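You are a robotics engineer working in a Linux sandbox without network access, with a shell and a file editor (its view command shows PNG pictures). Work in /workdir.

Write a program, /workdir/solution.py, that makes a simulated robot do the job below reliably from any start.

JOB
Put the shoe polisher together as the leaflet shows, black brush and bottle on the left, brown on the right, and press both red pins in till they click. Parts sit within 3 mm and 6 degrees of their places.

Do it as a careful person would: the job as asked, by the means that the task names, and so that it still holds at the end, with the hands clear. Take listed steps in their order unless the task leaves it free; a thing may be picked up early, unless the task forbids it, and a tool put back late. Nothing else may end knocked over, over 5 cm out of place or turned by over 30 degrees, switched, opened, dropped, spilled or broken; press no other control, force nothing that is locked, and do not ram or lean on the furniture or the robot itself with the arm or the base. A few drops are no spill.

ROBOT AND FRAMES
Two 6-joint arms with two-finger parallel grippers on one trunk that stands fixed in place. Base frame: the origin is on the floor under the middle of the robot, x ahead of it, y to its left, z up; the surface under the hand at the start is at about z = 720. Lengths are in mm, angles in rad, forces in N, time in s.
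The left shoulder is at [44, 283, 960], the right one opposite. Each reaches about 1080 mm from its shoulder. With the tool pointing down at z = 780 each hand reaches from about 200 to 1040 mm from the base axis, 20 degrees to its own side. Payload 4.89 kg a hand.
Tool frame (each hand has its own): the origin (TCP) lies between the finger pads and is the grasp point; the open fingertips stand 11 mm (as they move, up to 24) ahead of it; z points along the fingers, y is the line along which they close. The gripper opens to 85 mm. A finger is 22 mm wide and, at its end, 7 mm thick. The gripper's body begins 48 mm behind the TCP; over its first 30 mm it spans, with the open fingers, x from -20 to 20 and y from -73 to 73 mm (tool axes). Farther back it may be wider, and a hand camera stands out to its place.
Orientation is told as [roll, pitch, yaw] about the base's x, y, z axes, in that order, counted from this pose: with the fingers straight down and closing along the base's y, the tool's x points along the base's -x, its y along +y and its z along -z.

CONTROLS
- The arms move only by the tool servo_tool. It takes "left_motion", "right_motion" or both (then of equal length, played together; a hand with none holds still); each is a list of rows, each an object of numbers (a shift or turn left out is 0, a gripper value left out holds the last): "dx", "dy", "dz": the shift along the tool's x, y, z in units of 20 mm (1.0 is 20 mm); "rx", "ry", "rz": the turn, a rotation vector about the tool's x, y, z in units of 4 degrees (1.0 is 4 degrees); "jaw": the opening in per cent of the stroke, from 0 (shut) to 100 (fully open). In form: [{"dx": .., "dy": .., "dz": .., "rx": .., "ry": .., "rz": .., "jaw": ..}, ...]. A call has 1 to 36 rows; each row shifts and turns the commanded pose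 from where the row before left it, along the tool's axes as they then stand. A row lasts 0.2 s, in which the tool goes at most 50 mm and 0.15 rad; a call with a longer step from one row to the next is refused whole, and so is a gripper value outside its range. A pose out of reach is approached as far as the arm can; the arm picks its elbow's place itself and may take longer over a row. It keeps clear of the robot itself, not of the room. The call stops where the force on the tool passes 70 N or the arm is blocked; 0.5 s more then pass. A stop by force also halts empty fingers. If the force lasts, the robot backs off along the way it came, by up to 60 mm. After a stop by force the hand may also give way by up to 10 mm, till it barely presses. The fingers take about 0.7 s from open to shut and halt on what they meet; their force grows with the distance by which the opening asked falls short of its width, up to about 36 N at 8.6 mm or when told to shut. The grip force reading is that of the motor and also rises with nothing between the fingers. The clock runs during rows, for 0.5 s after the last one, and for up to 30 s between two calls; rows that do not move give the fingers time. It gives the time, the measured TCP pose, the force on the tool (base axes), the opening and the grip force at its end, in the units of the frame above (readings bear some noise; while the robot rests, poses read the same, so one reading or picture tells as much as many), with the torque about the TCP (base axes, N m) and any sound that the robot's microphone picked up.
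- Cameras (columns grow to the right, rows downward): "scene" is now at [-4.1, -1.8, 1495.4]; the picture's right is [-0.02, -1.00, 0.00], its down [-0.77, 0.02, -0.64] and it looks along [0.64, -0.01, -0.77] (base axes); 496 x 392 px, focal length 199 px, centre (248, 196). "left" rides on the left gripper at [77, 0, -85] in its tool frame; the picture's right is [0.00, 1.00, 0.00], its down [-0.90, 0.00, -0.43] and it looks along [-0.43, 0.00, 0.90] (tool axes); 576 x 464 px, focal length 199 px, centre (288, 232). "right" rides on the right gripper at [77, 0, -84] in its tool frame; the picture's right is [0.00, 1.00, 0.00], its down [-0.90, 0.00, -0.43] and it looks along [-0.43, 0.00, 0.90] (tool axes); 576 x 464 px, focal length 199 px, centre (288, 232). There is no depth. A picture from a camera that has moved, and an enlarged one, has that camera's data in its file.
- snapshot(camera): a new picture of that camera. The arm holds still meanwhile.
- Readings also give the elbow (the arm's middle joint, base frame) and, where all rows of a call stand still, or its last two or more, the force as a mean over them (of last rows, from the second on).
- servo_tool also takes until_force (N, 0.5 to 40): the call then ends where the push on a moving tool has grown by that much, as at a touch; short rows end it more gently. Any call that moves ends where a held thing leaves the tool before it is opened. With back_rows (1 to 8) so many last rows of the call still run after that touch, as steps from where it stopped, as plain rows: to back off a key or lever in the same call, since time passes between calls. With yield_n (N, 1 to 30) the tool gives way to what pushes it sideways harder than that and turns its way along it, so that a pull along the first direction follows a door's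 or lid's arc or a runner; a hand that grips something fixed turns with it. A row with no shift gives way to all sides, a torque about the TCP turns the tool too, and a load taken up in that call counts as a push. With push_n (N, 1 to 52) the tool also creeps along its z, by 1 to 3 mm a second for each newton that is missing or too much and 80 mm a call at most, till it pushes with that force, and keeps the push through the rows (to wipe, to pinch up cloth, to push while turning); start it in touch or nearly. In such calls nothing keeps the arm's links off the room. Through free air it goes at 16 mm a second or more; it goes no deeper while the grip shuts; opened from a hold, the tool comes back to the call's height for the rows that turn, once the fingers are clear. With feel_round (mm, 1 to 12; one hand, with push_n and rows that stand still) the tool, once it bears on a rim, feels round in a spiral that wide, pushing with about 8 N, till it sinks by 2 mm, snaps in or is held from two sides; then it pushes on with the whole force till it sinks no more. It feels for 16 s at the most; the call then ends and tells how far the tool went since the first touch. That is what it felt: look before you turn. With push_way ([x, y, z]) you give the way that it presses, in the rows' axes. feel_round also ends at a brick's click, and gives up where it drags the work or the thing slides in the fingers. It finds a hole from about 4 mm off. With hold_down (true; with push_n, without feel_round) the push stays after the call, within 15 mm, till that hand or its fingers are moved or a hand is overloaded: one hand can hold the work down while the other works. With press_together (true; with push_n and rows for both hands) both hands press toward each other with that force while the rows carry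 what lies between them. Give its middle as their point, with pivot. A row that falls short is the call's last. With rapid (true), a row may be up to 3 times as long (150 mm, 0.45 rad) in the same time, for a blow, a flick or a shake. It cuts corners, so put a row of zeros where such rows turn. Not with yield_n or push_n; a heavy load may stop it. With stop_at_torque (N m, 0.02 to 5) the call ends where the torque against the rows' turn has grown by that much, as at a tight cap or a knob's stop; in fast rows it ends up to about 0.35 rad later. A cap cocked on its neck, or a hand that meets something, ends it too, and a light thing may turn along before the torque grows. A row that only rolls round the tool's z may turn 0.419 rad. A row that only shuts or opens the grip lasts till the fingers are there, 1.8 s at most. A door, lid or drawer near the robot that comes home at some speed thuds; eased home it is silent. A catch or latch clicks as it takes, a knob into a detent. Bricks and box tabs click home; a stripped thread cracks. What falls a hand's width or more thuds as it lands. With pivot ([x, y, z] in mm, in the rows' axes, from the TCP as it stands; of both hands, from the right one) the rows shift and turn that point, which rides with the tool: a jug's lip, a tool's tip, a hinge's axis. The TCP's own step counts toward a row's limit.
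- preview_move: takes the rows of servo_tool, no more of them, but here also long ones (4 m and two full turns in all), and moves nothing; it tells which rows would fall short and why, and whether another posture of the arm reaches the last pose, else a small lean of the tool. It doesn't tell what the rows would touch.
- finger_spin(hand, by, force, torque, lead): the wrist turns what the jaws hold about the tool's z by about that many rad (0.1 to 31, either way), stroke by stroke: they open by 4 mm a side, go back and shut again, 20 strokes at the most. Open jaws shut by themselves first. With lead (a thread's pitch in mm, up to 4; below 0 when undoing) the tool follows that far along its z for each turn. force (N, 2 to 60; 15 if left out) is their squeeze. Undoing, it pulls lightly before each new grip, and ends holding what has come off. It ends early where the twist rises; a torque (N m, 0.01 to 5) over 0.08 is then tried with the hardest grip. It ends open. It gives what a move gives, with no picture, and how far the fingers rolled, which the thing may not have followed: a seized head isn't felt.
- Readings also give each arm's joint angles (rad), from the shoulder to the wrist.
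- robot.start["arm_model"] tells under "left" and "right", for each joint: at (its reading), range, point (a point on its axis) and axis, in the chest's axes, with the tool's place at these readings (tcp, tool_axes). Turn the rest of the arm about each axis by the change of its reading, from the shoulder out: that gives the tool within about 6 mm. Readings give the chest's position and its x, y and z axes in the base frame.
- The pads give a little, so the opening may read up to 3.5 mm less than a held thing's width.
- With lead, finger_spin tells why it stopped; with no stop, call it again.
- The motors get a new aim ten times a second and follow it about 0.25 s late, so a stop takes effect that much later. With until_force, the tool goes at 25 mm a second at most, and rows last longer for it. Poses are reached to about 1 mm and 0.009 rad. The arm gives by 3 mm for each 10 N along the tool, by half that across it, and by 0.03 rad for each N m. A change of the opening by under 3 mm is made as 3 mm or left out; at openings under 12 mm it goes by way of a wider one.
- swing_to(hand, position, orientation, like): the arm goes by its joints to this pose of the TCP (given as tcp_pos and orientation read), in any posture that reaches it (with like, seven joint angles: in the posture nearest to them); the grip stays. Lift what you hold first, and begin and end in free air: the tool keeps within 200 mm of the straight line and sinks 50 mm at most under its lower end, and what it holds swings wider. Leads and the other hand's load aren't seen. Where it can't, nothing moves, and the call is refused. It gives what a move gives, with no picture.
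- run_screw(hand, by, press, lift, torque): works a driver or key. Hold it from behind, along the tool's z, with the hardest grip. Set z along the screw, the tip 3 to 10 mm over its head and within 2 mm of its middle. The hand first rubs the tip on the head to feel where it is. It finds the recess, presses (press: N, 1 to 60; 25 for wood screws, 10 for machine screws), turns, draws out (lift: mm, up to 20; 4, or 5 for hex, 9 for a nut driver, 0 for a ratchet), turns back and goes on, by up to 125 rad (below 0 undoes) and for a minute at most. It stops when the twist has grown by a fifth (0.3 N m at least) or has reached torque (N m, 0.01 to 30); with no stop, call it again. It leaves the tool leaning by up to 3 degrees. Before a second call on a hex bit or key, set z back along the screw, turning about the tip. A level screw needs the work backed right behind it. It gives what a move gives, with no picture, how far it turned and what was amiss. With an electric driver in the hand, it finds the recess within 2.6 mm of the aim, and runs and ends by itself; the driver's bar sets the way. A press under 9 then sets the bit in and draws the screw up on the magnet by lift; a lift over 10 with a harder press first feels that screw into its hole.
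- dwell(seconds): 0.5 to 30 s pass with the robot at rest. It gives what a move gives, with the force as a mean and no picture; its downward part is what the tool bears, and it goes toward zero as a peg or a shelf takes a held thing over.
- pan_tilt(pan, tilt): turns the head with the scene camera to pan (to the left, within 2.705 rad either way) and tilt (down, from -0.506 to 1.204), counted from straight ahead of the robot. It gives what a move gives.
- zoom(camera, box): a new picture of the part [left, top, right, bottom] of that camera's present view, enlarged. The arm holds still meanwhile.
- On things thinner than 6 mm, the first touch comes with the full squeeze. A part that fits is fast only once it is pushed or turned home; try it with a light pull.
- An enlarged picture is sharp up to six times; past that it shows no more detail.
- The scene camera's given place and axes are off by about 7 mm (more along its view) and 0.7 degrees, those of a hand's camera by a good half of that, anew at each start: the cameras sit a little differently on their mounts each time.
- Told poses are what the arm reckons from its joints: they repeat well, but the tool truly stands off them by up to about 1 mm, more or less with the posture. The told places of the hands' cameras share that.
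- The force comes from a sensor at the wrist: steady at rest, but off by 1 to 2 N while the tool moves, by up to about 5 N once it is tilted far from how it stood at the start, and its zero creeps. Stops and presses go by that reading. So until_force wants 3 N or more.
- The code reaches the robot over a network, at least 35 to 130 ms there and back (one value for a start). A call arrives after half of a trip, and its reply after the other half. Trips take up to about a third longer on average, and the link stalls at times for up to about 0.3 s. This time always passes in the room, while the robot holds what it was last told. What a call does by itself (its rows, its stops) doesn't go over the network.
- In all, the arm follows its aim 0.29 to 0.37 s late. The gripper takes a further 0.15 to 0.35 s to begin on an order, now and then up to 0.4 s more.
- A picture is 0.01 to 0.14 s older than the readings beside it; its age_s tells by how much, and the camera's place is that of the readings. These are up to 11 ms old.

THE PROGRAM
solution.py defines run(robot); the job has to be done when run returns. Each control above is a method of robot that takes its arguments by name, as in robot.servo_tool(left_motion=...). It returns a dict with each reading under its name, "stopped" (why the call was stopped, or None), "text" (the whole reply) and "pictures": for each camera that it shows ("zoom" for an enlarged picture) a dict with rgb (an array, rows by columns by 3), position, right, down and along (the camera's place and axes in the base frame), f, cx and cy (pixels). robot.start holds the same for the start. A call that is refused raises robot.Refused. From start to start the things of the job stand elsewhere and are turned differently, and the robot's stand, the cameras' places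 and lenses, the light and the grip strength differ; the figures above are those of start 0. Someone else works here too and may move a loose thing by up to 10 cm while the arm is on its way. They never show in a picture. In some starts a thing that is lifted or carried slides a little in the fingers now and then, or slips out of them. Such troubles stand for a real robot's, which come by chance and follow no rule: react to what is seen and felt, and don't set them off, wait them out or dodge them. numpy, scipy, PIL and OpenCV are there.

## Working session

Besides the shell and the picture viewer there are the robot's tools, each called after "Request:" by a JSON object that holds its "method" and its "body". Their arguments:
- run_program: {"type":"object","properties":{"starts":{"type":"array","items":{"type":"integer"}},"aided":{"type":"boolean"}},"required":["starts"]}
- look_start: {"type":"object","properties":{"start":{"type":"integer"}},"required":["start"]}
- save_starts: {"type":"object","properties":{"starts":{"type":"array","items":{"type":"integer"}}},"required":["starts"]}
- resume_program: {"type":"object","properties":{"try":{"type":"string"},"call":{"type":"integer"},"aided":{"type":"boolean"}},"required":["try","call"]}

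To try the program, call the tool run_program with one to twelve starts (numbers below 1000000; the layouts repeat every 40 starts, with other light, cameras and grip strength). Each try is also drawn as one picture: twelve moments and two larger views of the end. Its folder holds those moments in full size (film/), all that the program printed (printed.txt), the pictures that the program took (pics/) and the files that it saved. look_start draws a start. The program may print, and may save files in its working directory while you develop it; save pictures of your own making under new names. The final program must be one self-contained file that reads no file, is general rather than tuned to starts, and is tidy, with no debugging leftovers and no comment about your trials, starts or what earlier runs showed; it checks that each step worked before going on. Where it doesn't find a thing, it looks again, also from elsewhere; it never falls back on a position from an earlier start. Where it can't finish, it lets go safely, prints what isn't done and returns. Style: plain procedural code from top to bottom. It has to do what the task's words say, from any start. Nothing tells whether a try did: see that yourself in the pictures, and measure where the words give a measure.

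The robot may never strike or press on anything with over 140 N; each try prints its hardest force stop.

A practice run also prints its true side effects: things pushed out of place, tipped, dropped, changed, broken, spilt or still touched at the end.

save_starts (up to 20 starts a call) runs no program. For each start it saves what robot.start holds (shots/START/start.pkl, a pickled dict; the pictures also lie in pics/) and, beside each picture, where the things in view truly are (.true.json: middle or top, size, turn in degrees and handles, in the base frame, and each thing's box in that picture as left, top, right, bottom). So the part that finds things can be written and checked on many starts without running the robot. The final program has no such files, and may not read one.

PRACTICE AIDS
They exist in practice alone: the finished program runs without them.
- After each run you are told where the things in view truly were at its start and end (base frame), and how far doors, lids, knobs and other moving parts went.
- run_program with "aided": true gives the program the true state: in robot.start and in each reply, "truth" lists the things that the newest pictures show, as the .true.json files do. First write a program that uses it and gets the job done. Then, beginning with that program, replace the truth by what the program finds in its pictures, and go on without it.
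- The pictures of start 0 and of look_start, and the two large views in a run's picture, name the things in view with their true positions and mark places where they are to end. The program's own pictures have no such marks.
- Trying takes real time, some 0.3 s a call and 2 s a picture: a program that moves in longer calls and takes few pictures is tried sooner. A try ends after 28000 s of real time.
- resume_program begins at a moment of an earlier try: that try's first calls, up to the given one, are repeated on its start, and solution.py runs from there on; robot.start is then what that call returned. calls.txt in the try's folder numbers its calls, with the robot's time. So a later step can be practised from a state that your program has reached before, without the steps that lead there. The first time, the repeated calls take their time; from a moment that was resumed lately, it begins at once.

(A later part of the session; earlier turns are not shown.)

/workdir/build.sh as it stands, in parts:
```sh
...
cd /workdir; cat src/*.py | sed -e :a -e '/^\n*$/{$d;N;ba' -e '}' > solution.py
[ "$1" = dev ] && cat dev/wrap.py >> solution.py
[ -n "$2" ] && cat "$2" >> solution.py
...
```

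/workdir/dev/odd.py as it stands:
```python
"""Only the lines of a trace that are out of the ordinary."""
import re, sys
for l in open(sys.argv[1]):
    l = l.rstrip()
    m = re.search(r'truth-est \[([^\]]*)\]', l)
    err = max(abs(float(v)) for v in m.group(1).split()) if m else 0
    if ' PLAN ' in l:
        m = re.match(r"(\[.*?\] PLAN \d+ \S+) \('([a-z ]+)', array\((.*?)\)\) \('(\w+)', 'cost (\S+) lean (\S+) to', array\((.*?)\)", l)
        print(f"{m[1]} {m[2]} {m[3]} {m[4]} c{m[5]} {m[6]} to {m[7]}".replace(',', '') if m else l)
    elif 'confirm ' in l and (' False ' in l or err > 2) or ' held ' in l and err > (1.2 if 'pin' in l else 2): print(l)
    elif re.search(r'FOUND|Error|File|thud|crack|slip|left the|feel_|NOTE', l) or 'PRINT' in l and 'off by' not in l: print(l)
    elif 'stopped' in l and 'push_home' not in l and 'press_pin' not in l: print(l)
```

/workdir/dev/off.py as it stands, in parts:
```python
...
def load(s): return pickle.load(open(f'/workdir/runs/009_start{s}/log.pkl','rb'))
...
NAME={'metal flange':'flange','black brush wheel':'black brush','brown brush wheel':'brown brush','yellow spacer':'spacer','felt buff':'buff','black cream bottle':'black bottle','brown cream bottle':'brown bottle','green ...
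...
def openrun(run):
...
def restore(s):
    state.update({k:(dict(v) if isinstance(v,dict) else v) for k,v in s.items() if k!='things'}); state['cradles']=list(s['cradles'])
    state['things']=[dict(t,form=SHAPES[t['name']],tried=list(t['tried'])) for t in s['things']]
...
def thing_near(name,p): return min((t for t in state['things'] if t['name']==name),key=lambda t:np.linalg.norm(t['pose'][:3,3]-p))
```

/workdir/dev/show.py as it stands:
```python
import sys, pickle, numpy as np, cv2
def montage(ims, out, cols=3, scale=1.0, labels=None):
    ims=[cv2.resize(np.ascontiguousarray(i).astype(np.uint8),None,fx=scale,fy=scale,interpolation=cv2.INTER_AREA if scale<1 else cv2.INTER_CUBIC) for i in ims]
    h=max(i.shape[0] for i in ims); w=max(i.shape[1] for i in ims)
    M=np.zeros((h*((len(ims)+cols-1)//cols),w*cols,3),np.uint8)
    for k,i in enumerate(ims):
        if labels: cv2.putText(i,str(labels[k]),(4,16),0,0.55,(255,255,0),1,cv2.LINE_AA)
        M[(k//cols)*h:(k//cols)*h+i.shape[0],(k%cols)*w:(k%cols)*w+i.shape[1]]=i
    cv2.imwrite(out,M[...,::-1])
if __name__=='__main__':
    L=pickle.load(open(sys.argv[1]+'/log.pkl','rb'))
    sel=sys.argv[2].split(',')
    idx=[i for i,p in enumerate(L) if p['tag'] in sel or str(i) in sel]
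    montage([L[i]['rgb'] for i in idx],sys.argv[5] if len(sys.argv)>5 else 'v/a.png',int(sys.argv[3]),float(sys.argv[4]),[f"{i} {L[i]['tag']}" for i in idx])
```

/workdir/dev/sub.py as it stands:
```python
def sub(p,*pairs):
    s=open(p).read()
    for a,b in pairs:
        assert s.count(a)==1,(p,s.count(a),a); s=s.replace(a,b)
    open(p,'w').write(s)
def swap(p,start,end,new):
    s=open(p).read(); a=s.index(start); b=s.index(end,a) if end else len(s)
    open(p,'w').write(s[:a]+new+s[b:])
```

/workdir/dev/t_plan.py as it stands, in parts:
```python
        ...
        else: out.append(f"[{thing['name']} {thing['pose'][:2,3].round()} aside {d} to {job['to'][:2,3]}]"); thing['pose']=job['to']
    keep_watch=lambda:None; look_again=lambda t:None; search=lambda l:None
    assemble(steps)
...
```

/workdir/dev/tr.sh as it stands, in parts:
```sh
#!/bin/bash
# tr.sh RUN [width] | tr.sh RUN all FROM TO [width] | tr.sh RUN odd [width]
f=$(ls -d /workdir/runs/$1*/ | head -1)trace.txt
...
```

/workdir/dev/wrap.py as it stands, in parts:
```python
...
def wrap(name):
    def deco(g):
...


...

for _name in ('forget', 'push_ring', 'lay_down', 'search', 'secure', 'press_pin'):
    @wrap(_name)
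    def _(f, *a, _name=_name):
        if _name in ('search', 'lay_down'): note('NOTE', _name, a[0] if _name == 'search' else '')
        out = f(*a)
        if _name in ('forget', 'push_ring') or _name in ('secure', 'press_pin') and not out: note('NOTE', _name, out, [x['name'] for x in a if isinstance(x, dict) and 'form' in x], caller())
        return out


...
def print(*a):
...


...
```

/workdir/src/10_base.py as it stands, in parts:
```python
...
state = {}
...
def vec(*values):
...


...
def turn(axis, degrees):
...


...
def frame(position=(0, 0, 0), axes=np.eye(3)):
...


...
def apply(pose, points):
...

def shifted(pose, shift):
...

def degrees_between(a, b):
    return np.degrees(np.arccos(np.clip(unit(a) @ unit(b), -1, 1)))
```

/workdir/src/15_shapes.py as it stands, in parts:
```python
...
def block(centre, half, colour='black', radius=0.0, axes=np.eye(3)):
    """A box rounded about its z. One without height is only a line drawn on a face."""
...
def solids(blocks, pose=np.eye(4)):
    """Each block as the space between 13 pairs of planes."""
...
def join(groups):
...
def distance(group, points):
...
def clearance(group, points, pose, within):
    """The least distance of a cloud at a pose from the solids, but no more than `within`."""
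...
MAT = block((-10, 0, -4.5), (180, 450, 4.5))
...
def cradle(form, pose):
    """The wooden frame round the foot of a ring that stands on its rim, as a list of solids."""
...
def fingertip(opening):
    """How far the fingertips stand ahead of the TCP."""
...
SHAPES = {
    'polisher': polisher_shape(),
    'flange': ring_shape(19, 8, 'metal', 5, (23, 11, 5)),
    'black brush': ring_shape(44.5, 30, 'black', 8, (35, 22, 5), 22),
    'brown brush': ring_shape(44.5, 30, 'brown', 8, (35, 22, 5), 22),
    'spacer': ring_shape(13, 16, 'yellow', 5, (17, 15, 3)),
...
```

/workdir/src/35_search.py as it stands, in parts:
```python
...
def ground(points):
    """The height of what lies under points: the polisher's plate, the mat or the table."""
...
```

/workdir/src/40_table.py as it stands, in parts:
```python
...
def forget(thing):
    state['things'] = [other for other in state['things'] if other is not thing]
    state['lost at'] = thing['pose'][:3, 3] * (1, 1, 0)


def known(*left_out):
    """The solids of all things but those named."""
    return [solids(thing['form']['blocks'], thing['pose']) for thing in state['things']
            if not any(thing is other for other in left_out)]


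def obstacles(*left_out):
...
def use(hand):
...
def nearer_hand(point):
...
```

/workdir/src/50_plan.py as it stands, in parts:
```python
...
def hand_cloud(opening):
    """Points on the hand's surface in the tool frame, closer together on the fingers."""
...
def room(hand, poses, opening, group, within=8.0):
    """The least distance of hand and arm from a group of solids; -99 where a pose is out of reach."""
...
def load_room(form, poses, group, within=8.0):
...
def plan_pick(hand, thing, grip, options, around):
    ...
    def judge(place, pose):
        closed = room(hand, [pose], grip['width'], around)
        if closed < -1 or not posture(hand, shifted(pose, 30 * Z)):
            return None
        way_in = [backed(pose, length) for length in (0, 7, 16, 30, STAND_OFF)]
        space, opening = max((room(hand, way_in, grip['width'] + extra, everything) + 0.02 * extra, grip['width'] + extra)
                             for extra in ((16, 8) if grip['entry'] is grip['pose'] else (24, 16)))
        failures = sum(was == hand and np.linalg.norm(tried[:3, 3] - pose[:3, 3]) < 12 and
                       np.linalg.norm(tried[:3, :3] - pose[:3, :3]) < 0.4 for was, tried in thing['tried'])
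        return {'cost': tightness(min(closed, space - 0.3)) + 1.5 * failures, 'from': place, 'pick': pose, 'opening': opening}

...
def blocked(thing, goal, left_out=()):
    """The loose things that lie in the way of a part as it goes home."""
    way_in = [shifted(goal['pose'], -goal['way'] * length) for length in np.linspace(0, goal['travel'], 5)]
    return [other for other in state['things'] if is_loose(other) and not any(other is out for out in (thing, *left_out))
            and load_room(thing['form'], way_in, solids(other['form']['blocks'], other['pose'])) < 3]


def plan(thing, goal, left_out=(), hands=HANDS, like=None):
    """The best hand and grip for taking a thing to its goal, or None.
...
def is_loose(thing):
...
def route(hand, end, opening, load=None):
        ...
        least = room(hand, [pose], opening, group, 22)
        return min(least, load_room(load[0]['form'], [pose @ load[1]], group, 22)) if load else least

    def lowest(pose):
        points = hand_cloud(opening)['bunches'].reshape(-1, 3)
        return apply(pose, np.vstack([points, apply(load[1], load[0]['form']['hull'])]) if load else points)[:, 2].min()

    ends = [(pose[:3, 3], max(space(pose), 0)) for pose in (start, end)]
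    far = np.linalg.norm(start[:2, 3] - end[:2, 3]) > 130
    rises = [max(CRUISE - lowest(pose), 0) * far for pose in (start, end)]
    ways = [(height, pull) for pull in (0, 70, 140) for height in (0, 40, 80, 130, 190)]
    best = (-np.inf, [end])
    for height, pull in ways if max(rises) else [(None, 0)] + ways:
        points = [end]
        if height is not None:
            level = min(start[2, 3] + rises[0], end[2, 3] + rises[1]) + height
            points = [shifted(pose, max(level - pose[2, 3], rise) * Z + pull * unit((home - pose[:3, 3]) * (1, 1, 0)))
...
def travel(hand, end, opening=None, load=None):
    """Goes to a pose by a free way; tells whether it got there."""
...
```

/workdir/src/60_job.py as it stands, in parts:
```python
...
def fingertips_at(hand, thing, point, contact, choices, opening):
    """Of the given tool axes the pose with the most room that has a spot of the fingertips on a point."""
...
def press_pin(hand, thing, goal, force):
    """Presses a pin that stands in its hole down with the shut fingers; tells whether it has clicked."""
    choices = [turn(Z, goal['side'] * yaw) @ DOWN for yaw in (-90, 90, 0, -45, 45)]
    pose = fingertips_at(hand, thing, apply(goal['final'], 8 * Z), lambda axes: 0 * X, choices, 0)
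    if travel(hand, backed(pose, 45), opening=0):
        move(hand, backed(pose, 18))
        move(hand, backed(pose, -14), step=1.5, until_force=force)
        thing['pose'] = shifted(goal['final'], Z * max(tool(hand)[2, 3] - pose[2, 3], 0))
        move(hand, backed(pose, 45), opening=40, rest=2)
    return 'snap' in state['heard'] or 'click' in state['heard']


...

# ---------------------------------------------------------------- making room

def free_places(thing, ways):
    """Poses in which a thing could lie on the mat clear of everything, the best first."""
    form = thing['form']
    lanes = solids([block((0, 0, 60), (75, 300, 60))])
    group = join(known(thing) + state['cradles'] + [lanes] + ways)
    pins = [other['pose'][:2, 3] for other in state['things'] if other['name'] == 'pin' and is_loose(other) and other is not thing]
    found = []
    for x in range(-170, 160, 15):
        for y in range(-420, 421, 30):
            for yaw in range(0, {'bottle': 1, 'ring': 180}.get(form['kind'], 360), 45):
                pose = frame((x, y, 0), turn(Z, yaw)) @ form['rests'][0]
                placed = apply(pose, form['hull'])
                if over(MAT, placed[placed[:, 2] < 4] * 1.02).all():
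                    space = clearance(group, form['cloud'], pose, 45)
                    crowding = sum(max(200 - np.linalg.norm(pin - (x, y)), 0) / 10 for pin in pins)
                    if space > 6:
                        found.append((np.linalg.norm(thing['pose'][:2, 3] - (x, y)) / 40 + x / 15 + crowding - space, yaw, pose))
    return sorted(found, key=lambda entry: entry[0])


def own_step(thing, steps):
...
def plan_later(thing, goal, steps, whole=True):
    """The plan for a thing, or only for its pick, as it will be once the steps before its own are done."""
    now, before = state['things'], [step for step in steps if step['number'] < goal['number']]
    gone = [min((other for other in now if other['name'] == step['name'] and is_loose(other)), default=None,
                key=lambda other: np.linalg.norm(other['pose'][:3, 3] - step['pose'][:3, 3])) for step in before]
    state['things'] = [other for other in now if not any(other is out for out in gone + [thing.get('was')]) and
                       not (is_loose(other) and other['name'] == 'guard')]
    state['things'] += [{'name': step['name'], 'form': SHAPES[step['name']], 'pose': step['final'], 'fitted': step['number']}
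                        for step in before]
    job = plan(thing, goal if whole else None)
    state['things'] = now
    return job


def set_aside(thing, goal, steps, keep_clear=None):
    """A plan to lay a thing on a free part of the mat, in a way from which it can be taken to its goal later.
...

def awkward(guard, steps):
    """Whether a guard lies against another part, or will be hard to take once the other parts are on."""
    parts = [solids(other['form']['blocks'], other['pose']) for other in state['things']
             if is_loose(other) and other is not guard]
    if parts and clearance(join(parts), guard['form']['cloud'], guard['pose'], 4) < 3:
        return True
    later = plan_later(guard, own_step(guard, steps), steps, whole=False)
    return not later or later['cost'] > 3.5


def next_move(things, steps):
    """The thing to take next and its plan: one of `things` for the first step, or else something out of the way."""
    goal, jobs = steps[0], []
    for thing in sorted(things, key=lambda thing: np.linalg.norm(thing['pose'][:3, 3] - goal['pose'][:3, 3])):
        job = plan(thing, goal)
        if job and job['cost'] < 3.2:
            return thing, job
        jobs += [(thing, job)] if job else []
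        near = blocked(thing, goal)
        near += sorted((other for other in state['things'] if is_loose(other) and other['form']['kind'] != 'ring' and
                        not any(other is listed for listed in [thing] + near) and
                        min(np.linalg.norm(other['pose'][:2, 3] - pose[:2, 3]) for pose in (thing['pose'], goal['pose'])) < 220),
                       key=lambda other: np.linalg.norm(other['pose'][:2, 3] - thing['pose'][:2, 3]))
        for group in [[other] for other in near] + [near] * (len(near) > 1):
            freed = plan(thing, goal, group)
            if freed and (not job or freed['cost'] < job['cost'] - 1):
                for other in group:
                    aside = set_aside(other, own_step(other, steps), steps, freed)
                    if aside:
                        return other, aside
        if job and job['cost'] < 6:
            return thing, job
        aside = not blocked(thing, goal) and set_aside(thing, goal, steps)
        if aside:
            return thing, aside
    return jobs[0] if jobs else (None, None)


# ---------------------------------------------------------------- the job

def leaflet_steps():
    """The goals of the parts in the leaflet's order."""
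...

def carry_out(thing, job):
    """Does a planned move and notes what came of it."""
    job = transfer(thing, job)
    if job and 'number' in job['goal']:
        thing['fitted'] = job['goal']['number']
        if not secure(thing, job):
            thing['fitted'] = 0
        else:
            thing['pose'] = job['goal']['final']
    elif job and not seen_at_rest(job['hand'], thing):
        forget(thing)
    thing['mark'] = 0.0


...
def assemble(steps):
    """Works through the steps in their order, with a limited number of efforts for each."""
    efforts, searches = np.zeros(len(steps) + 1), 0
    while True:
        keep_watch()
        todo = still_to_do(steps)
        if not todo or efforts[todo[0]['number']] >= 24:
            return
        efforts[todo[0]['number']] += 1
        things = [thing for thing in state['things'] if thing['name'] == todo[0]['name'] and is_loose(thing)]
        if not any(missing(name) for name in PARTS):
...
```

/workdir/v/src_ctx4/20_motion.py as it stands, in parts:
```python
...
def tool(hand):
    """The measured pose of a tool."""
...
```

```bash
cd /workdir; export OMP_NUM_THREADS=1; cat > v/e.py <<'E'
import sys; sys.path.insert(0,'dev')
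from sub import *
swap('src/60_job.py','def next_move(','# ---------------------------------------------------------------- the job','''def make_room(thing, steps, cost):
    """A loose thing without which the plan for a part would cost clearly less, and a plan to set it aside."""
    goal = steps[0]
    near = blocked(thing, goal)
    near += sorted((other for other in without(state['things'], thing, *near)
                    if is_loose(other) and other['form']['kind'] != 'ring' and
                    min(apart(other['pose'], thing['pose']), apart(other['pose'], goal['pose'])) < 220),
                   key=lambda other: apart(other['pose'], thing['pose']))
    for group in [[other] for other in near] + [near] * (len(near) > 1):
        freed = plan(thing, goal, group)
        if not freed or freed['cost'] > cost - 1:
            continue
        for other in group[::-1]:
            fewer = len(group) > 1 and plan(thing, goal, without(group, other))
            if fewer and fewer['cost'] < min(freed['cost'] + 1, cost - 1):
                group, freed = without(group, other), fewer
        for other in group:
            aside = set_aside(other, own_step(other, steps), steps, freed)
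            if aside:
                return other, aside
    return None


def next_move(things, steps):
    """The thing to take next and its plan: one of `things` for the first step, or else something out of the way."""
    goal, hard = steps[0], []
    for thing in sorted(things, key=lambda thing: apart(thing['pose'], goal['pose'])):
        job = plan(thing, goal)
        if job and job['cost'] < 3.2:
            return thing, job
        hard.append((job['cost'] if job else np.inf, thing, job))
    hard.sort(key=lambda entry: entry[0])
    for cost, thing, job in hard:
        clearing = make_room(thing, steps, cost)
        if clearing or cost < 6:
            return clearing or (thing, job)
        aside = not blocked(thing, goal) and set_aside(thing, goal, steps)
        if aside:
            return thing, aside
    return hard[0][1:]


''')
sub('src/10_base.py',('''def degrees_between(''','''def apart(first, second):
    """The distance of two poses as seen from above."""
    return np.linalg.norm(first[:2, 3] - second[:2, 3])


def without(things, *left_out):
    return [thing for thing in things if not any(thing is other for other in left_out)]


def degrees_between('''))
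sub('src/40_table.py',("state['things'] = [other for other in state['things'] if other is not thing]","state['things'] = without(state['things'], thing)"),
("""    return [solids(thing['form']['blocks'], thing['pose']) for thing in state['things']
            if not any(thing is other for other in left_out)]""","""    return [solids(thing['form']['blocks'], thing['pose']) for thing in without(state['things'], *left_out)]"""))
sub('src/50_plan.py',("""    return [other for other in state['things'] if is_loose(other) and not any(other is out for out in (thing, *left_out))
""","""    return [other for other in without(state['things'], thing, *left_out) if is_loose(other)
"""),("far = np.linalg.norm(start[:2, 3] - end[:2, 3]) > 130","far = apart(start, end) > 130"))
sub('src/60_job.py',("""    state['things'] = [other for other in now if not any(other is out for out in gone + [thing.get('was')]) and
                       not (is_loose(other) and other['name'] == 'guard')]""","""    state['things'] = [other for other in without(now, thing.get('was'), *gone)
                       if not (is_loose(other) and other['name'] == 'guard')]"""))
E
python3 v/e.py; timeout 560 python3 dev/t_plan.py 019_start10:0 019_start11:0 019_start9:0 019_start5:0 019_start3:0 019_start0:0 & timeout 560 python3 dev/t_plan.py 1 4 6 7 8 12 14 15 16 18 19; wait
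```

```text
019_start10:0 x699: [brown bottle [ -37. -243.] aside r-0.1 to [-155. -150.]]  LEFT ['brown brush', 'spacer'] 18s
1 x700: pi:l2.7/48/45 [brown bottle [-127. -321.] aside r-0.1 to [-155. -180.]] pi:r2.5/48/45 [guard [-159.  291.] aside l0.6 to [-140.  240.]] gu:l1.6/45/20  LEFT [] 30s
019_start11:0 x750: [guard [  20. -273.] aside r2.2/11/5 to [-140. -210.]] pi:l2.6/49/45 pi:r2.4/44/45 [guard [162. 197.] aside l1.1 to [-140.  240.]] gu:l1.6/45/20 gu:r1.8/55/10  LEFT [] 32s
4 x600: [guard [  39. -241.] aside r1.1 to [-140. -180.]] [guard [ 24. 242.] aside l0.8 to [-140.   90.]] pi:l2.6/49/45 pi:r3.0/50/45 gu:l1.6/45/20 gu:r1.5/45/20  LEFT [] 33s
019_start9:0 x750: pi:l2.4/46/45 pi:r2.6/47/45 [guard [154. 207.] aside l0.6 to [-140.  240.]] gu:r2.2/55/10  LEFT [] 25s
6 x649: [guard [194. 226.] aside l0.7 to [-140.   90.]] [guard [164. -80.] aside r0.7 to [-140.  -90.]] pi:l2.4/44/45 MISSING LEFT ['pin', 'black bottle'] 28s
019_start5:0 x751: [guard [110. 129.] aside l0.7 to [-140.   90.]] pi:l2.6/48/45 pi:r2.5/48/45 gu:l1.6/45/20  LEFT [] 26s
7 x749: [guard [  97. -249.] aside r3.0/13/5 to [-140.  -90.]] pi:l2.5/46/45 pi:r2.5/46/45 gu:r1.9/55/10 [guard [154.  78.] aside r4.4/33/25a(12s) to [-140. -240.]] gu:r1.5/45/20  LEFT [] 40s
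019_start3:0 x650: [guard [  40. -235.] aside r1.2 to [-140. -180.]] [pin [-205.  275.] aside l3.0/56/35(25s) to [-170.  390.]] pi:l2.1/45/45 pi:r2.5/47/45 gu:r2.3/54/10 gu:r1.6/45/20  LEFT [] 55s
8 x700: [guard [-102.  377.] aside l1.3(14s) to [-140.   30.]] sp:r2.4/6/7 pi:l2.4/47/45 pi:r2.4/42/45 gu:l1.6/45/20 [guard [ 126. -251.] aside r0.7 to [-140. -240.]] gu:r1.5/45/20  LEFT [] 47s
019_start0:0 x601: pi:l3.0/61/45 pi:r2.5/45/45  LEFT [] 26s
12 x599: pi:l3.0/39/55 [brown bottle [-127. -243.] aside r-0.1 to [-155.  -30.]] pi:r2.6/49/45 [guard [ 182. -212.] aside r0.6 to [-140. -240.]] gu:r1.5/45/20  LEFT ['guard'] 30s
14 x800: [guard [-148.   20.] aside l0.8 to [-140.   30.]] pi:l2.8/48/45 [pin [-122. -339.] aside r1.1(8s) to [-170. -330.]] pi:r2.2/45/45 MISSING LEFT ['black bottle', 'brown bottle'] 39s
15 x700: [guard [ -16. -191.] aside r1.2 to [-140. -150.]] [guard [186.  64.] aside l0.6 to [-140.   60.]] pi:l2.5/47/45 pi:r2.5/47/45 MISSING LEFT ['black bottle', 'brown bottle'] 25s
16 x749: [guard [ 26. 278.] aside l0.7 to [-140.  150.]] fl:r2.0/7/31 MISSING LEFT ['flange', 'pin'] 18s
18 x650: pi:l2.5/55/35 [brown bottle [-123. -294.] aside r-0.1 to [-155. -150.]] pi:r2.6/33/55 [guard [ 113. -240.] aside r0.7 to [-140. -240.]] gu:r1.5/45/20 [guard [138.  32.] aside l1.1 to [-140.  240.]] gu:r2.0/45/20  LEFT [] 29s
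19 x798: [black bottle [-129.  206.] aside l-0.1 to [-155.   60.]] pi:l2.6/50/45 pi:r2.3/44/45 [guard [186.  86.] aside l2.3/10/15 to [-140.   90.]] gu:r1.7/55/10  LEFT [] 24s
```

```bash
cd /workdir; export OMP_NUM_THREADS=1; cat dev/v.py; dev/tr.sh 019_start10 all 1 140 150 | grep look | head -50; python3 - <<'E'
import json,glob
for f in sorted(glob.glob('shots/10/pics/*scene*.true.json'))[:1]:
    for t in json.load(open(f)):
        if 'guard' in t['name'] or 'brush' in t['name']: print(t)
E
```

```text
"""v.py RUN cols scale i[:after] ... -> v/a.png (prefix r for raw)"""
exec(open('/workdir/dev/off.py').read())
openrun(sys.argv[1]); ims=[]
for a in sys.argv[4:]:
    if a[0]=='r': ims.append(RUN['pics'][int(a[1:])]['rgb'])
    else: ims.append(drawn(*map(int,a.split(':'))))
montage(ims,'/workdir/v/a.png',int(sys.argv[2]),float(sys.argv[3]),sys.argv[4:])
[5 7.4] look 0 scene find_polisher<_run_code<_run_module_as_main
[7 13.1] look 1 left tour<survey<_run_code
[8 13.1] look 2 left tour<survey<_run_code
[10 17.4] look 3 left tour<survey<_run_code
[11 17.4] look 4 left tour<survey<_run_code
[13 20.3] look 5 left tour<survey<_run_code
[14 20.3] look 6 left tour<survey<_run_code
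[16 23.9] look 7 left tour<survey<_run_code
[17 23.9] look 8 left tour<survey<_run_code
[19 28.2] look 9 left tour<survey<_run_code
[20 28.2] look 10 left tour<survey<_run_code
[23 37.5] look 11 left tour<survey<_run_code
[24 37.5] look 12 left tour<survey<_run_code
[27 47.9] look 13 right tour<survey<_run_code
[28 47.9] look 14 right tour<survey<_run_code
[30 52.2] look 15 right tour<survey<_run_code
[31 52.2] look 16 right tour<survey<_run_code
[33 55.1] look 17 right tour<survey<_run_code
[34 55.1] look 18 right tour<survey<_run_code
[36 58.5] look 19 right tour<survey<_run_code
[37 58.5] look 20 right tour<survey<_run_code
[39 62.8] look 21 right tour<survey<_run_code
[40 62.8] look 22 right tour<survey<_run_code
[43 72.1] look 23 right tour<survey<_run_code
[44 72.1] look 24 right tour<survey<_run_code
[46 78.7] look 25 scene head_views<survey<_run_code
[47 78.7] look 26 scene head_views<survey<_run_code
[48 78.7] look 27 scene head_views<survey<_run_code
[49 78.7] look 28 scene survey<_run_code<_run_module_as_main
[50 78.7] look 29 scene head_views<keep_watch<assemble
[51 78.7] look 30 scene head_views<keep_watch<assemble
[52 78.7] look 31 scene head_views<keep_watch<assemble
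[54 116.2] look 32 left close_look<side_view<approach
[56 118.1] look 33 left close_look<approach
[64 136.7] look 34 right close_look<peek<measure_held
[65 136.7] look 35 left close_look<measure_held<line_up
[79 164.2] look 36 left close_look<seen_at_rest<secure
[82 173.4] look 37 left close_look<peek<seen_at_rest
[90 196.8] look 38 scene head_views<keep_watch<assemble
[91 196.8] look 39 scene head_views<keep_watch<assemble
[92 196.8] look 40 scene head_views<keep_watch<assemble
[94 231.7] look 41 right close_look<side_view<approach
[96 233.7] look 42 right close_look<approach
[108 253.1] look 43 right close_look<seen_at_rest<carry_out
[110 257.0] look 44 right close_look<peek<seen_at_rest
[112 262.0] look 45 scene head_views<keep_watch<assemble
[113 262.0] look 46 scene head_views<keep_watch<assemble
[114 262.0] look 47 scene head_views<keep_watch<assemble
[116 296.4] look 48 right close_look<side_view<approach
[118 298.3] look 49 right close_look<approachTraceback (most recent call last):
  File "<stdin>", line 4, in <module>
TypeError: string indices must be integers, not 'str'
```

```bash
cd /workdir; export OMP_NUM_THREADS=1; python3 dev/v.py 019_start10 2 1.3 r15 r21 r19 r23
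```

```text
(no output)
```

View /workdir/v/a.png

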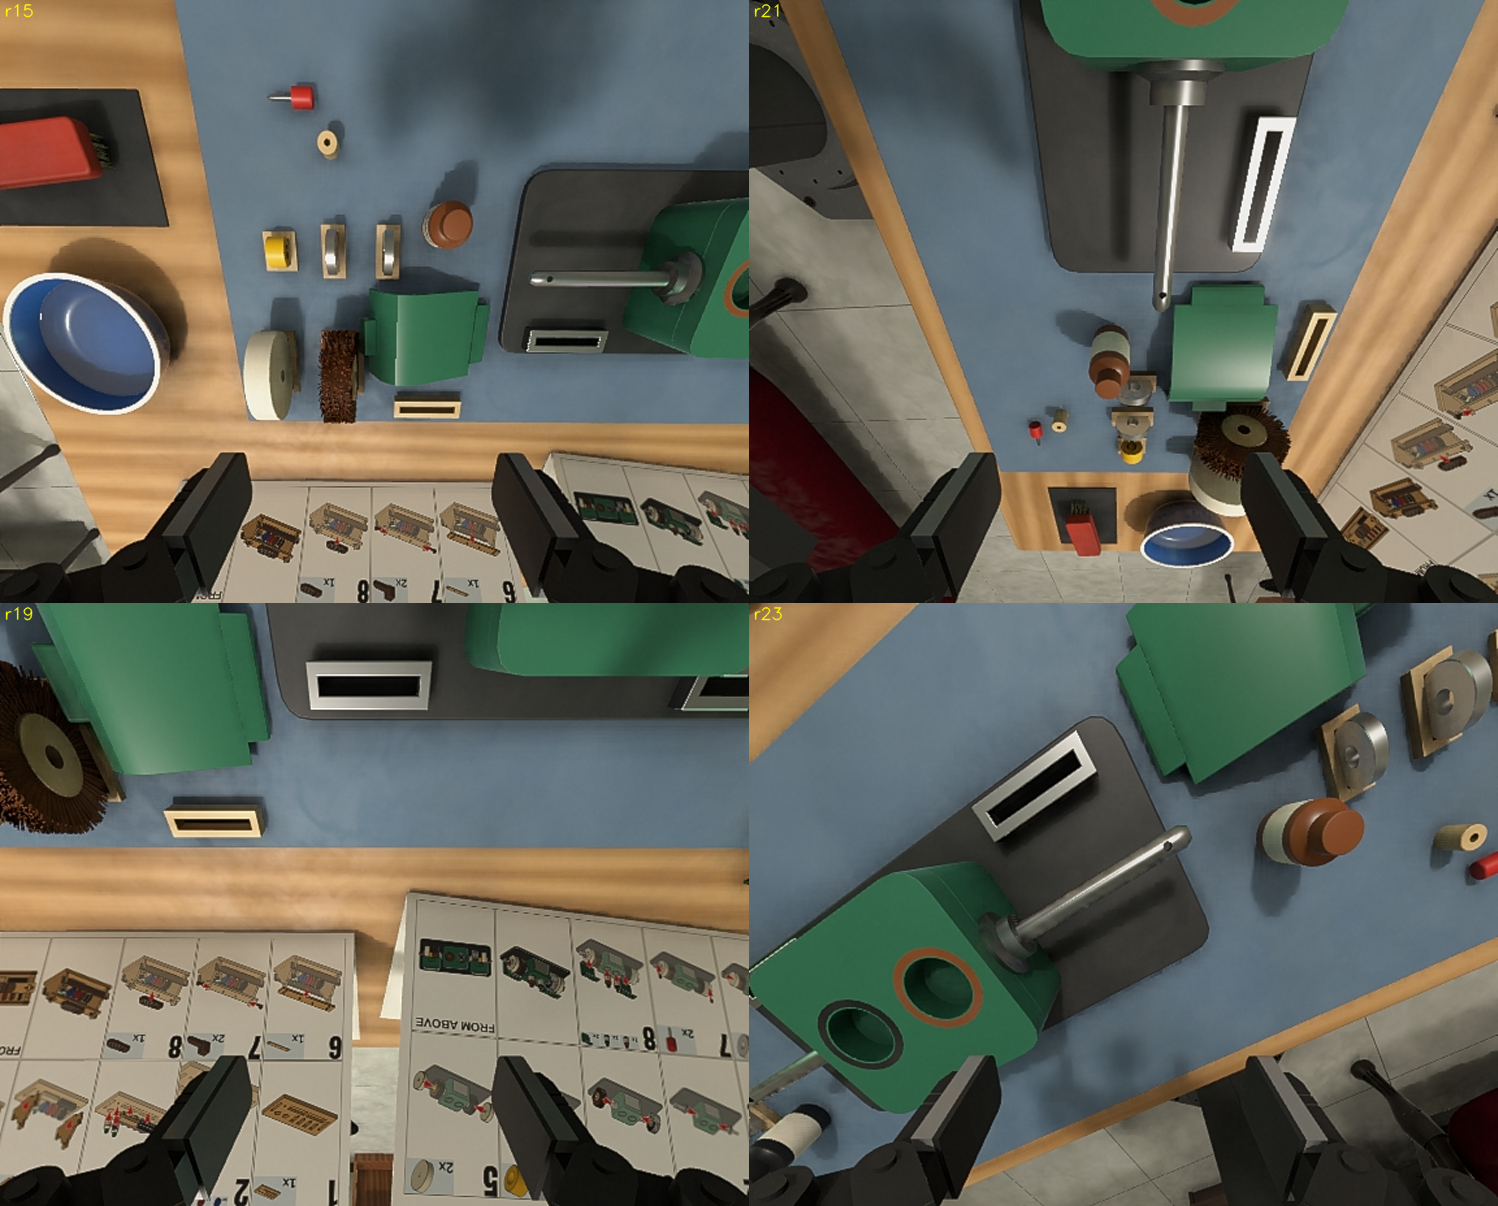

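```bash
cd /workdir; export OMP_NUM_THREADS=1; cat > v/t.py <<'E'
exec(open('/workdir/dev/off.py').read())
R=openrun('019_start10'); restore(R['plans'][2])
b=thing_near('brown brush',vec(0,0,0)); g=thing_near('guard',vec(62,-253,7))
print([load_room(b['form'],[shifted(b['pose'],Z*l)],solids(g['form']['blocks'],g['pose']),20) for l in (0,4,8,16,30,45)])
print(lift_way(b), lift_way(g))
steps=leaflet_steps()
print([o['name'] for o in blocked(b,steps[3])])
way_in = [shifted(steps[3]['pose'], -steps[3]['way'] * length) for length in np.linspace(0, steps[3]['travel'], 5)]
print([load_room(b['form'],[w],solids(g['form']['blocks'],g['pose']),20) for w in way_in])
print(apply(g['pose'],g['form']['hull'])[:,2].max())
lift_way=lambda *a:Z
j=plan(b,None); print(j and j['cost']); j=plan(g,None); print(j and j['cost'])
E
timeout 500 python3 v/t.py
```

```text
[2.4850794211777836, 2.7878062476624406, 2.9584646527976717, 4.711729726729665, 10.847277548979841, 20.0]
[0. 0. 1.] [0. 0. 1.]
['guard']
[20.0, 20.0, 20.0, 14.07908166666686, 2.819518107934769]
41.44827183479809
-0.03806836455627332
None
```

```bash
cd /workdir; export OMP_NUM_THREADS=1; cat > v/t.py <<'E'
exec(open('/workdir/dev/off.py').read())
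for run in ('019_start3','019_start5','019_start0','019_start9','019_start11'):
    R=openrun(run); M=R['end']['M']; last={}
    print(run)
    for i,p in enumerate(R['pics']):
        for s in (1,-1):
            row=sorted((round(abs(t['centre'][1]-M[1]),1) for t in p['truth'] or [] if NAME.get(t['name']) and SHAPES[NAME[t['name']]]['kind']=='ring' and abs(t['centre'][2]-795)<3 and abs(t['centre'][0]-M[0])<4 and 0<(t['centre'][1]-M[1])*s<165))
            if row and abs(row[-1]-154)<5 and abs(row[-1]-last.get(s,0))>0.6:
                print('  ',i,p['state']['calls'],p['tag'][:40],s,[float(r) for r in row]); last[s]=row[-1]
E
timeout 500 python3 v/t.py
```

```text
019_start3
   116 353 close_look<seen_at_rest<secure 1 [78.0, 97.0, 120.0, 139.0, 154.0]
   125 379 close_look<seen_at_rest<secure -1 [78.0, 97.0, 120.0, 139.0, 154.0]
   154 468 close_look<seen_at_rest<secure -1 [78.0, 97.0, 120.0, 139.0, 156.0]
019_start5
   115 352 close_look<seen_at_rest<secure 1 [78.0, 97.0, 120.0, 139.0, 154.0]
   124 378 close_look<seen_at_rest<secure -1 [78.0, 97.0, 120.0, 139.0, 154.0]
   135 411 close_look<seen_at_rest<secure 1 [78.0, 97.0, 120.0, 139.0, 156.0]
019_start0
   108 328 close_look<seen_at_rest<secure 1 [78.0, 97.0, 120.0, 139.0, 154.0]
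   117 354 close_look<seen_at_rest<secure -1 [78.0, 97.0, 120.0, 139.0, 154.0]
019_start9
   122 358 close_look<seen_at_rest<secure 1 [78.0, 97.0, 120.0, 139.0, 154.0]
   131 384 close_look<seen_at_rest<secure -1 [78.0, 97.0, 120.0, 139.0, 154.0]
019_start11
   136 403 close_look<seen_at_rest<secure 1 [78.0, 97.0, 120.0, 139.0, 154.0]
   145 429 close_look<seen_at_rest<secure -1 [78.0, 97.0, 120.0, 139.0, 154.0]
```

```bash
cd /workdir; dev/tr.sh 019_start5 all 380 416 230; cat > v/t.py <<'E'
exec(open('/workdir/dev/off.py').read())
R=openrun('019_start5'); M=R['end']['M']
for i in range(128,138):
    p=R['pics'][i]; print(i,p['state']['calls'],[(t['name'][:9],np.array(t['centre'])-M,t.get('tilt')) for t in p['truth'] if t['name'] in('metal flange','red locking pin') and 140<t['centre'][1]-M[1]<200])
print([t for t in p['truth'] if 'flange' in t['name']][0])
E
python3 v/t.py
```

```text
[380 766.8] look 125 right close_look<peek<seen_at_rest
[380 766.8] confirm flange [124, 125] True mark 0.61 [0.4 -154.2 65.9] moved [0.2 0.3 -0.2] axis [1. 100. -0.] (T-E [-0.4 0.2 0.1] tilt 90)
[381 771.8] r travel<park<head_views 20 rows p [-349.8 -680.6 369.8] miss [0.5 -0.8 -0.9] F [-0.6, 0.5, 1.1] gap 85.1 
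[382 771.8] look 126 scene head_views<keep_watch<assemble
[383 771.8] look 127 scene head_views<keep_watch<assemble
[384 771.8] look 128 scene head_views<keep_watch<assemble
[384 771.8] watch 11 gu92 gu88 bl76 br74 pi64 pi65
[384 771.8] PLAN 11 1.1s ('pin', ([-167.4, 353.7, 6.6])) ('left', 'cost 2.6 lean 48/45 to', ([0. , 166.5, 89.8]), 'grip', ([8.5, 0 , 21.5]), 30, 21, '')
[385 777.8] l travel<side_view<approach 15 rows jaw30 p [-165.7 460.4 93.8] miss [-1.1 -0.1 -0.3] F [0.3, 0.7, 0.8] gap 30.0 
[386 777.8] look 129 left close_look<side_view<approach
[387 779.6] l travel<approach 5 rows jaw30 p [-198.3 395.3 64.3] miss [-0.7 0.1 0.3] F [0.3, 0.9, 0.1] gap 30.0 
[388 779.6] look 130 left close_look<approach
[388 779.6] confirm pin [129, 130] True mark 0.75 [-167.3 353.9 7.5] moved [0.1 0.2 0.9] axis [-55. 83. 1.] (T-E [-0.2 -0.6 -0.4] tilt 90)
[389 781.4] l take<carry_out 1 rows jaw30 p [-185.5 381.3 53.3] miss [0.1 -0.2 0 ] F [-0.1, 0.8, -0.2] gap 30.0 
[390 783.2] l take<carry_out 5 rows until=6 p [-175.6 366.1 34.6] miss [-0.5 0.4 0.5] F [0.2, 1.2, 0.8] gap 30.0 
[391 784.7] l take<carry_out 4 rows until=6 p [-172.3 361. 28. ] miss [-0.3 -0.1 -0.4] F [0.0, 0.6, 0.7] gap 30.0 
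[392 786.8] l set_jaw<take 4 rows jaw0 p [-172.3 361. 28. ] miss [-0.3 -0.1 -0.4] F [0.1, 0.6, 0.3] gap 13.7 
[393 788.8] l take<carry_out 6 rows until=20 p [-172.5 361. 58.2] miss [-0.5 0 -0.2] F [0.6, 0.6, -0.9] gap 13.7 
[394 794.1] l travel<line_up<bring_home 23 rows p [9.8 184.3 124.6] miss [-0.4 0.2 -0.1] F [0.3, 1.2, 0.2] gap 13.7 
[395 800.3] r travel<go_to_see<peek 27 rows jaw85 p [-100.5 108.8 179.6] miss [-0.1 0.3 0.4] F [-1.4, 0.0, 1.9] gap 85.1 
[396 800.3] look 131 right close_look<peek<measure_held
[397 800.3] look 132 left close_look<measure_held<line_up
[397 800.3] held pin change [0.6 0.2 0.5] [-0.6 -1.2 -0.4] (T-E [0.2 -0.5 0.1] tilt 1)
[398 802.4] l line_up<bring_home 4 rows p [9.8 185.3 116.3] miss [-0.9 0.4 0.2] F [-0.6, 1.4, 0.0] gap 13.7 
[399 804.9] l push_home<bring_home 9 rows until=6 p [10.3 185.3 96.2] miss [0 0.4 1.1] F [1.6, 3.4, 2.3] gap 13.7 
[400 807.3] r travel<go_to_see<peek 8 rows jaw85 p [-115.8 167. 152.2] miss [0.2 0.4 1. ] F [-2.2, -0.1, 1.2] gap 85.1 
[401 807.3] look 133 right close_look<peek<measure_held
[402 807.3] look 134 left close_look<measure_held<bring_home
[402 807.3] held pin change [-0.4 -0.6 0.2] [-0.2 0.1 -0.6] (T-E [-0.3 -1. 1.2] tilt 0)
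[403 809.6] l set_jaw<let_go 3 rows jaw21 p [10.4 185.2 95.3] miss [0.1 0.3 0.2] F [-0.4, 1.0, 0.4] gap 21.1 
[404 810.9] l let_go<carry_out 3 rows p [16.8 197.3 109.4] miss [-0.6 -0.2 0.4] F [-0.4, 0.8, -1.0] gap 21.1 
[405 812.4] l let_go<carry_out 4 rows p [29. 219.1 133.1] miss [-0.8 -0.4 -0.1] F [-0.3, 1.0, -0.3] gap 21.1 
[406 818.7] r travel<park<use 28 rows p [-349.1 -681.5 369.8] miss [1.2 -1.7 -0.9] F [-0.6, 1.3, 0.8] gap 85.1 
[407 822.1] l travel<press_pin<secure 13 rows jaw0 p [0.6 166.4 157.7] miss [0.6 -0.1 0.3] F [-0.3, -0.6, 0.9] gap 0.0 
[408 823.0] l press_pin<secure<carry_out 1 rows p [0.2 166.6 130.5] miss [0.2 0.1 0.1] F [0.0, -0.1, 0.8] gap 0.0 
[409 828.1] l press_pin<secure<carry_out 22 rows until=35 p [0.9 166.4 110.5] miss [0.9 -0.1 12.1] F [-4.2, 0.4, 26.6] gap 0.0 heard: snap
[410 829.6] l press_pin<secure<carry_out 4 rows jaw40 p [0 166.4 155.9] miss [0 -0.1 -1.5] F [-0.1, -0.8, 0.6] gap 40.0 
[411 829.6] look 135 left close_look<seen_at_rest<secure
[412 834.6] l travel<go_to_see<peek 20 rows jaw85 p [57.4 266.5 143.7] miss [0.4 0.4 -0.1] F [0.0, 0.1, -0.3] gap 85.1 
[413 834.6] look 136 left close_look<peek<seen_at_rest
[413 834.6] confirm pin [135, 136] True mark 0.80 [0.1 166.8 79.7] moved [0.1 0.3 -0.1] axis [0. 0 100.] (T-E [-0.1 -0.8 0.3] tilt 0)
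[414 839.5] l travel<park<head_views 20 rows p [-348.4 522.1 370.8] miss [1.5 1.8 0.1] F [0.3, -0.7, 0.7] gap 85.1 
[415 839.5] look 137 scene head_views<keep_watch<assemble
[416 839.5] look 138 scene head_views<keep_watch<assemble
128 384 [('metal fla', array([  0., 154.,  66.]), 90)]
129 386 [('metal fla', array([  0., 154.,  66.]), 90)]
130 388 [('metal fla', array([  0., 154.,  66.]), 90)]
131 396 [('metal fla', array([  0., 154.,  66.]), 90), ('red locki', array([ -1., 166., 106.]), 1)]
132 397 [('metal fla', array([  0., 154.,  66.]), 90), ('red locki', array([ -1., 166., 106.]), 1)]
133 401 [('metal fla', array([  0., 154.,  66.]), 90), ('red locki', array([  0., 166.,  78.]), 1)]
134 402 [('metal fla', array([  0., 154.,  66.]), 90), ('red locki', array([  0., 166.,  78.]), 0)]
135 411 [('metal fla', array([  0., 156.,  66.]), 90), ('red locki', array([  0., 166.,  70.]), 0)]
136 413 [('metal fla', array([  0., 156.,  66.]), 90), ('red locki', array([  0., 166.,  70.]), 0)]
137 415 [('metal fla', array([  0., 156.,  66.]), 90), ('red locki', array([  0., 166.,  70.]), 0)]
{'name': 'metal flange', 'centre': [750.0, 158.0, 795.0], 'size': [37.0, 37.0, 8.0], 'yaw': 180.0, 'tilt': 90, 'foot_top_z': [774.0, 815.0]}
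```

```bash
cd /workdir; export OMP_NUM_THREADS=1; cat > v/e.py <<'E'
import sys; sys.path.insert(0,'dev')
from sub import *
sub('src/60_job.py',("""    pose = fingertips_at(hand, thing, apply(goal['final'], 8 * Z), lambda axes: 0 * X, choices, 0)""",
"""    pose = fingertips_at(hand, thing, apply(goal['final'], 8 * Z), lambda axes: -4 * goal['side'] * axes[1, 0] * X, choices, 0)"""),
('''def awkward(guard, steps):''','''def shoves(thing):
    """Shifts along the table that give a thing more room, the best first."""
    form, pose, around = thing['form'], shifted(thing['pose'], 2.5 * Z), obstacles(thing)
    crowd = join(known(thing) + state['cradles'] + [LANES])
    snug, middle = load_room(form, [pose], around), MAT['pose'][:2, 3]
    bounds = np.maximum(abs(pose[:2, 3] - middle) + 1, MAT['half'][:2] - 20)
    found = []
    for angle, length in product(range(0, 360, 15), (15, 25, 40, 60)):
        path = [shifted(pose, turn(Z, angle) @ X * part) for part in np.linspace(5, length, 6)]
        if (abs(path[-1][:2, 3] - middle) < bounds).all() and load_room(form, path, around) > min(snug, 1.5) - 1:
            points = apply(path[-1], form['few skin'][:, :3])
            found.append((np.minimum(distance(crowd, points), 40).mean(), turn(Z, angle) @ X, length))
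    return sorted(found, key=lambda entry: -entry[0]) if snug > -2.5 and not cradle(form, thing['pose']) else []


def shove(thing):
    """Pushes a thing that can't be gripped along the table with the shut fingers; tells whether it tried."""
    spot, hand = thing['pose'][:3, 3], nearer_hand(thing['pose'][:3, 3])
    body, around = solids(thing['form']['blocks'], thing['pose']), obstacles(thing)
    for (_, way, length), sign in product(shoves(thing), (1, -1)):
        axes = np.c_[sign * way, sign * np.cross(way, Z), -Z]
        start = frame((*spot[:2], ground(spot) + 3 + fingertip(0)), axes)
        while clearance(body, hand_cloud(0), start, 5) < 4:
            start = shifted(start, -2 * way)
        poses = [shifted(start, step) for step in (60 * Z, 30 * Z, 12 * Z, *np.linspace(0 * way, (length + 5) * way, 6))]
        if room(hand, poses, 0, around) > 1.5:
            use(hand)
            if travel(hand, poses[0], opening=0) and not move(hand, start, step=4, until_force=5):
                move(hand, poses[-1], step=3, until_force=8)
                move(hand, shifted(state['aim'][hand], -3 * way))
            thing['pose'] = shifted(thing['pose'], way * max(way @ (tool(hand) - start)[:3, 3] - 2, 0))
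            move(hand, shifted(state['aim'][hand], 60 * Z))
            look_again(thing)
            return True
    return False


def loosen(things, goal, by_force):
    """With no plan for any of the things, measures anew what lies round them and their goal, or shoves one of these."""
    spots = [goal['pose']] + [thing['pose'] for thing in things]
    near = [other for other in state['things'] if is_loose(other) and min(apart(other['pose'], spot) for spot in spots) < 130]
    near.sort(key=lambda other: min(apart(other['pose'], spot) for spot in spots))
    if not by_force or not any(shove(other) for other in blocked(things[0], goal) + near):
        for other in near:
            look_again(other)


def awkward(guard, steps):'''),
("""    lanes = solids([block((0, 0, 60), (75, 300, 60))])
    group = join(known(thing) + state['cradles'] + [lanes] + ways)""","""    group = join(known(thing) + state['cradles'] + [LANES] + ways)"""),
("""# ---------------------------------------------------------------- making room
""","""# ---------------------------------------------------------------- making room

# The space in which parts are brought to the polisher.
LANES = solids([block((0, 0, 60), (75, 300, 60))])

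"""),
("""        if job:
            carry_out(thing, job)
            continue
        efforts[todo[0]['number']] += 4
        spots = [todo[0]['pose'][:2, 3]] + [thing['pose'][:2, 3] for thing in things]
        for other in list(state['things']):
            if is_loose(other) and cdist(spots, other['pose'][None, :2, 3]).min() < 130:
                look_again(other)
""","""        if job:
            carry_out(thing, job)
        else:
            efforts[todo[0]['number']] += 2
            loosen(things, todo[0], stuck)
        stuck = not job
"""),("efforts, searches = np.zeros(len(steps) + 1), 0","efforts, searches, stuck = np.zeros(len(steps) + 1), 0, False"))
sub('src/50_plan.py',("+ 1.5 * failures","+ 2.5 * failures"))
sub('dev/wrap.py',("'secure', 'press_pin'):\n    @wrap","'secure', 'press_pin', 'shove'):\n    @wrap"),("_name in ('forget', 'push_ring') or","_name in ('forget', 'push_ring', 'shove') or"))
sub('dev/t_plan.py',("    keep_watch=lambda:None;","""    def fake(hand,*T,**k):
        state['aim'][hand]=T[-1]
    move=fake; travel=lambda hand,end,**k: fake(hand,end) or True; use=lambda h:None; tool=lambda h:state['aim'][h]; state.setdefault('aim',{})
    def look_again(t): out.append(f"<{t['name']} {t['pose'][:2,3].round()}>")
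    keep_watch=lambda:None;"""),(" look_again=lambda t:None;",""))
E
python3 v/e.py; timeout 560 python3 dev/t_plan.py 019_start10:2 &  timeout 560 python3 dev/t_plan.py 12; wait
```

```text
12 x599: pi:l3.0/39/55 [brown bottle [-127. -243.] aside r-0.1 to [-155.  -30.]] pi:r2.6/49/45 [guard [ 182. -212.] aside r0.6 to [-140. -240.]] gu:r1.5/45/20 <guard [192.  82.]> <guard [188.  97.]> <guard [188. 112.]> <guard [188. 127.]> <guard [188. 142.]> <guard [188. 157.]> <guard [188. 172.]> <guard [188. 187.]>  LEFT ['guard'] 26s
019_start10:2 x699: <brown brush [  94. -334.]> <buff [  95. -402.]> <guard [  62. -253.]> <flange [ -15. -290.]> <spacer [ -15. -390.]> <guard [  87. -253.]> pi:l2.5/48/45 pi:r3.0/38/55 [guard [140. 270.] aside l0.6 to [-140.  240.]] gu:l1.6/45/20 gu:r2.0/54/10  LEFT [] 32s
```

```bash
cd /workdir; export OMP_NUM_THREADS=1; cat > v/t.py <<'E'
exec(open('/workdir/dev/off.py').read())
R=openrun('018_start12'); print(len(R['plans']),len(R['pics'])); restore(R['plans'][0])
for t in state['things']:
    if t['name'] in('guard','leaflet'): print(t['name'],t['pose'][:3,3],t['pose'][:3,2],t['pose'][:3,0])
g=thing_near('guard',vec(192,82,0)); print(lift_way(g), apply(g['pose'],g['form']['hull'])[:,2].min()); j=plan(g,None); print(j and (j['cost'],j['hand']))
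W,B=pickle.load(open(f'/workdir/dev/world12.pkl','rb'))
for n,p in W:
    if n in('guard','leaflet'): print(n,p[:3,3],p[:3,2],p[:3,0])
montage([R['pics'][i]['rgb'] for i in (7,25)],'/workdir/v/a.png',2,1.2,['7','25'])
E
python3 v/t.py; dev/tr.sh 018_start12 odd 200 | tail -12
```

```text
22 221
leaflet [341.71 104.56 124.6 ] [-0.87 -0.02  0.5 ] [ 0.5  -0.01  0.87]
leaflet [ 344.32 -515.19  123.97] [-0.88 -0.04  0.48] [0.48 0.03 0.88]
guard [ 183.32 -212.87    5.35] [ 0.49 -0.79  0.37] [-0.1   0.37  0.92]
guard [233.26  79.89  -0.07] [ 0.94 -0.01  0.34] [-0.34 -0.01  0.94]
None -12.45309272602176
None
leaflet [ 339.08 -344.73  127.44] [-0.87 -0.    0.5 ] [ 0.5  -0.    0.87]
leaflet [341.29 105.02 127.08] [-0.86 -0.01  0.5 ] [0.5  0.   0.86]
guard [ 182.24 -211.8     5.06] [ 0.49 -0.78  0.39] [-0.1   0.39  0.91]
guard [192.04  82.13  53.96] [-0.87  0.02 -0.49] [ 0.48 -0.12 -0.87]
[470 884.0] PLAN 16 0.1s guard [-140.7 -240.8 6.7] right c1.5 44/20 to [38. 116. 74.]
[504 944.1] NOTE no plan 17 guard
[504 944.1] NOTE look again guard [233.3 79.9 -0.1] 0.69 assemble<_run_code<_run_module_as_main
[508 953.4] confirm guard [197, 198] True mark 0.56 [232.6 77.3 9.1] moved [-0.7 -2.5 9.1] axis [92. -7. 39.] (T-E [-1.6 1.7 13.9] tilt 48)
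[512 961.0] NOTE no plan 18 guard
[512 961.0] NOTE look again guard [232.6 77.3 9.1] 0.63 assemble<_run_code<_run_module_as_main
[516 972.7] confirm guard [202, 203] True mark 0.62 [230.3 79.6 13.1] moved [-2.3 2.2 4.1] axis [91. 0 41.] (T-E [0.7 -0.6 9.9] tilt 48)
[520 980.1] NOTE no plan 19 guard
[520 980.1] NOTE look again guard [230.3 79.6 13.1] 0.80 assemble<_run_code<_run_module_as_main
[528 1000.6] PLAN 20 2.3s guard [231.2 79.7 23.6] left c1.2 23/5 to [-140. 240. 7.7]
[552 1042.5] PRINT Not done: the guard on the right is not fitted.
[552 1042.5] NOTE memory 554 MB cpu 132
```

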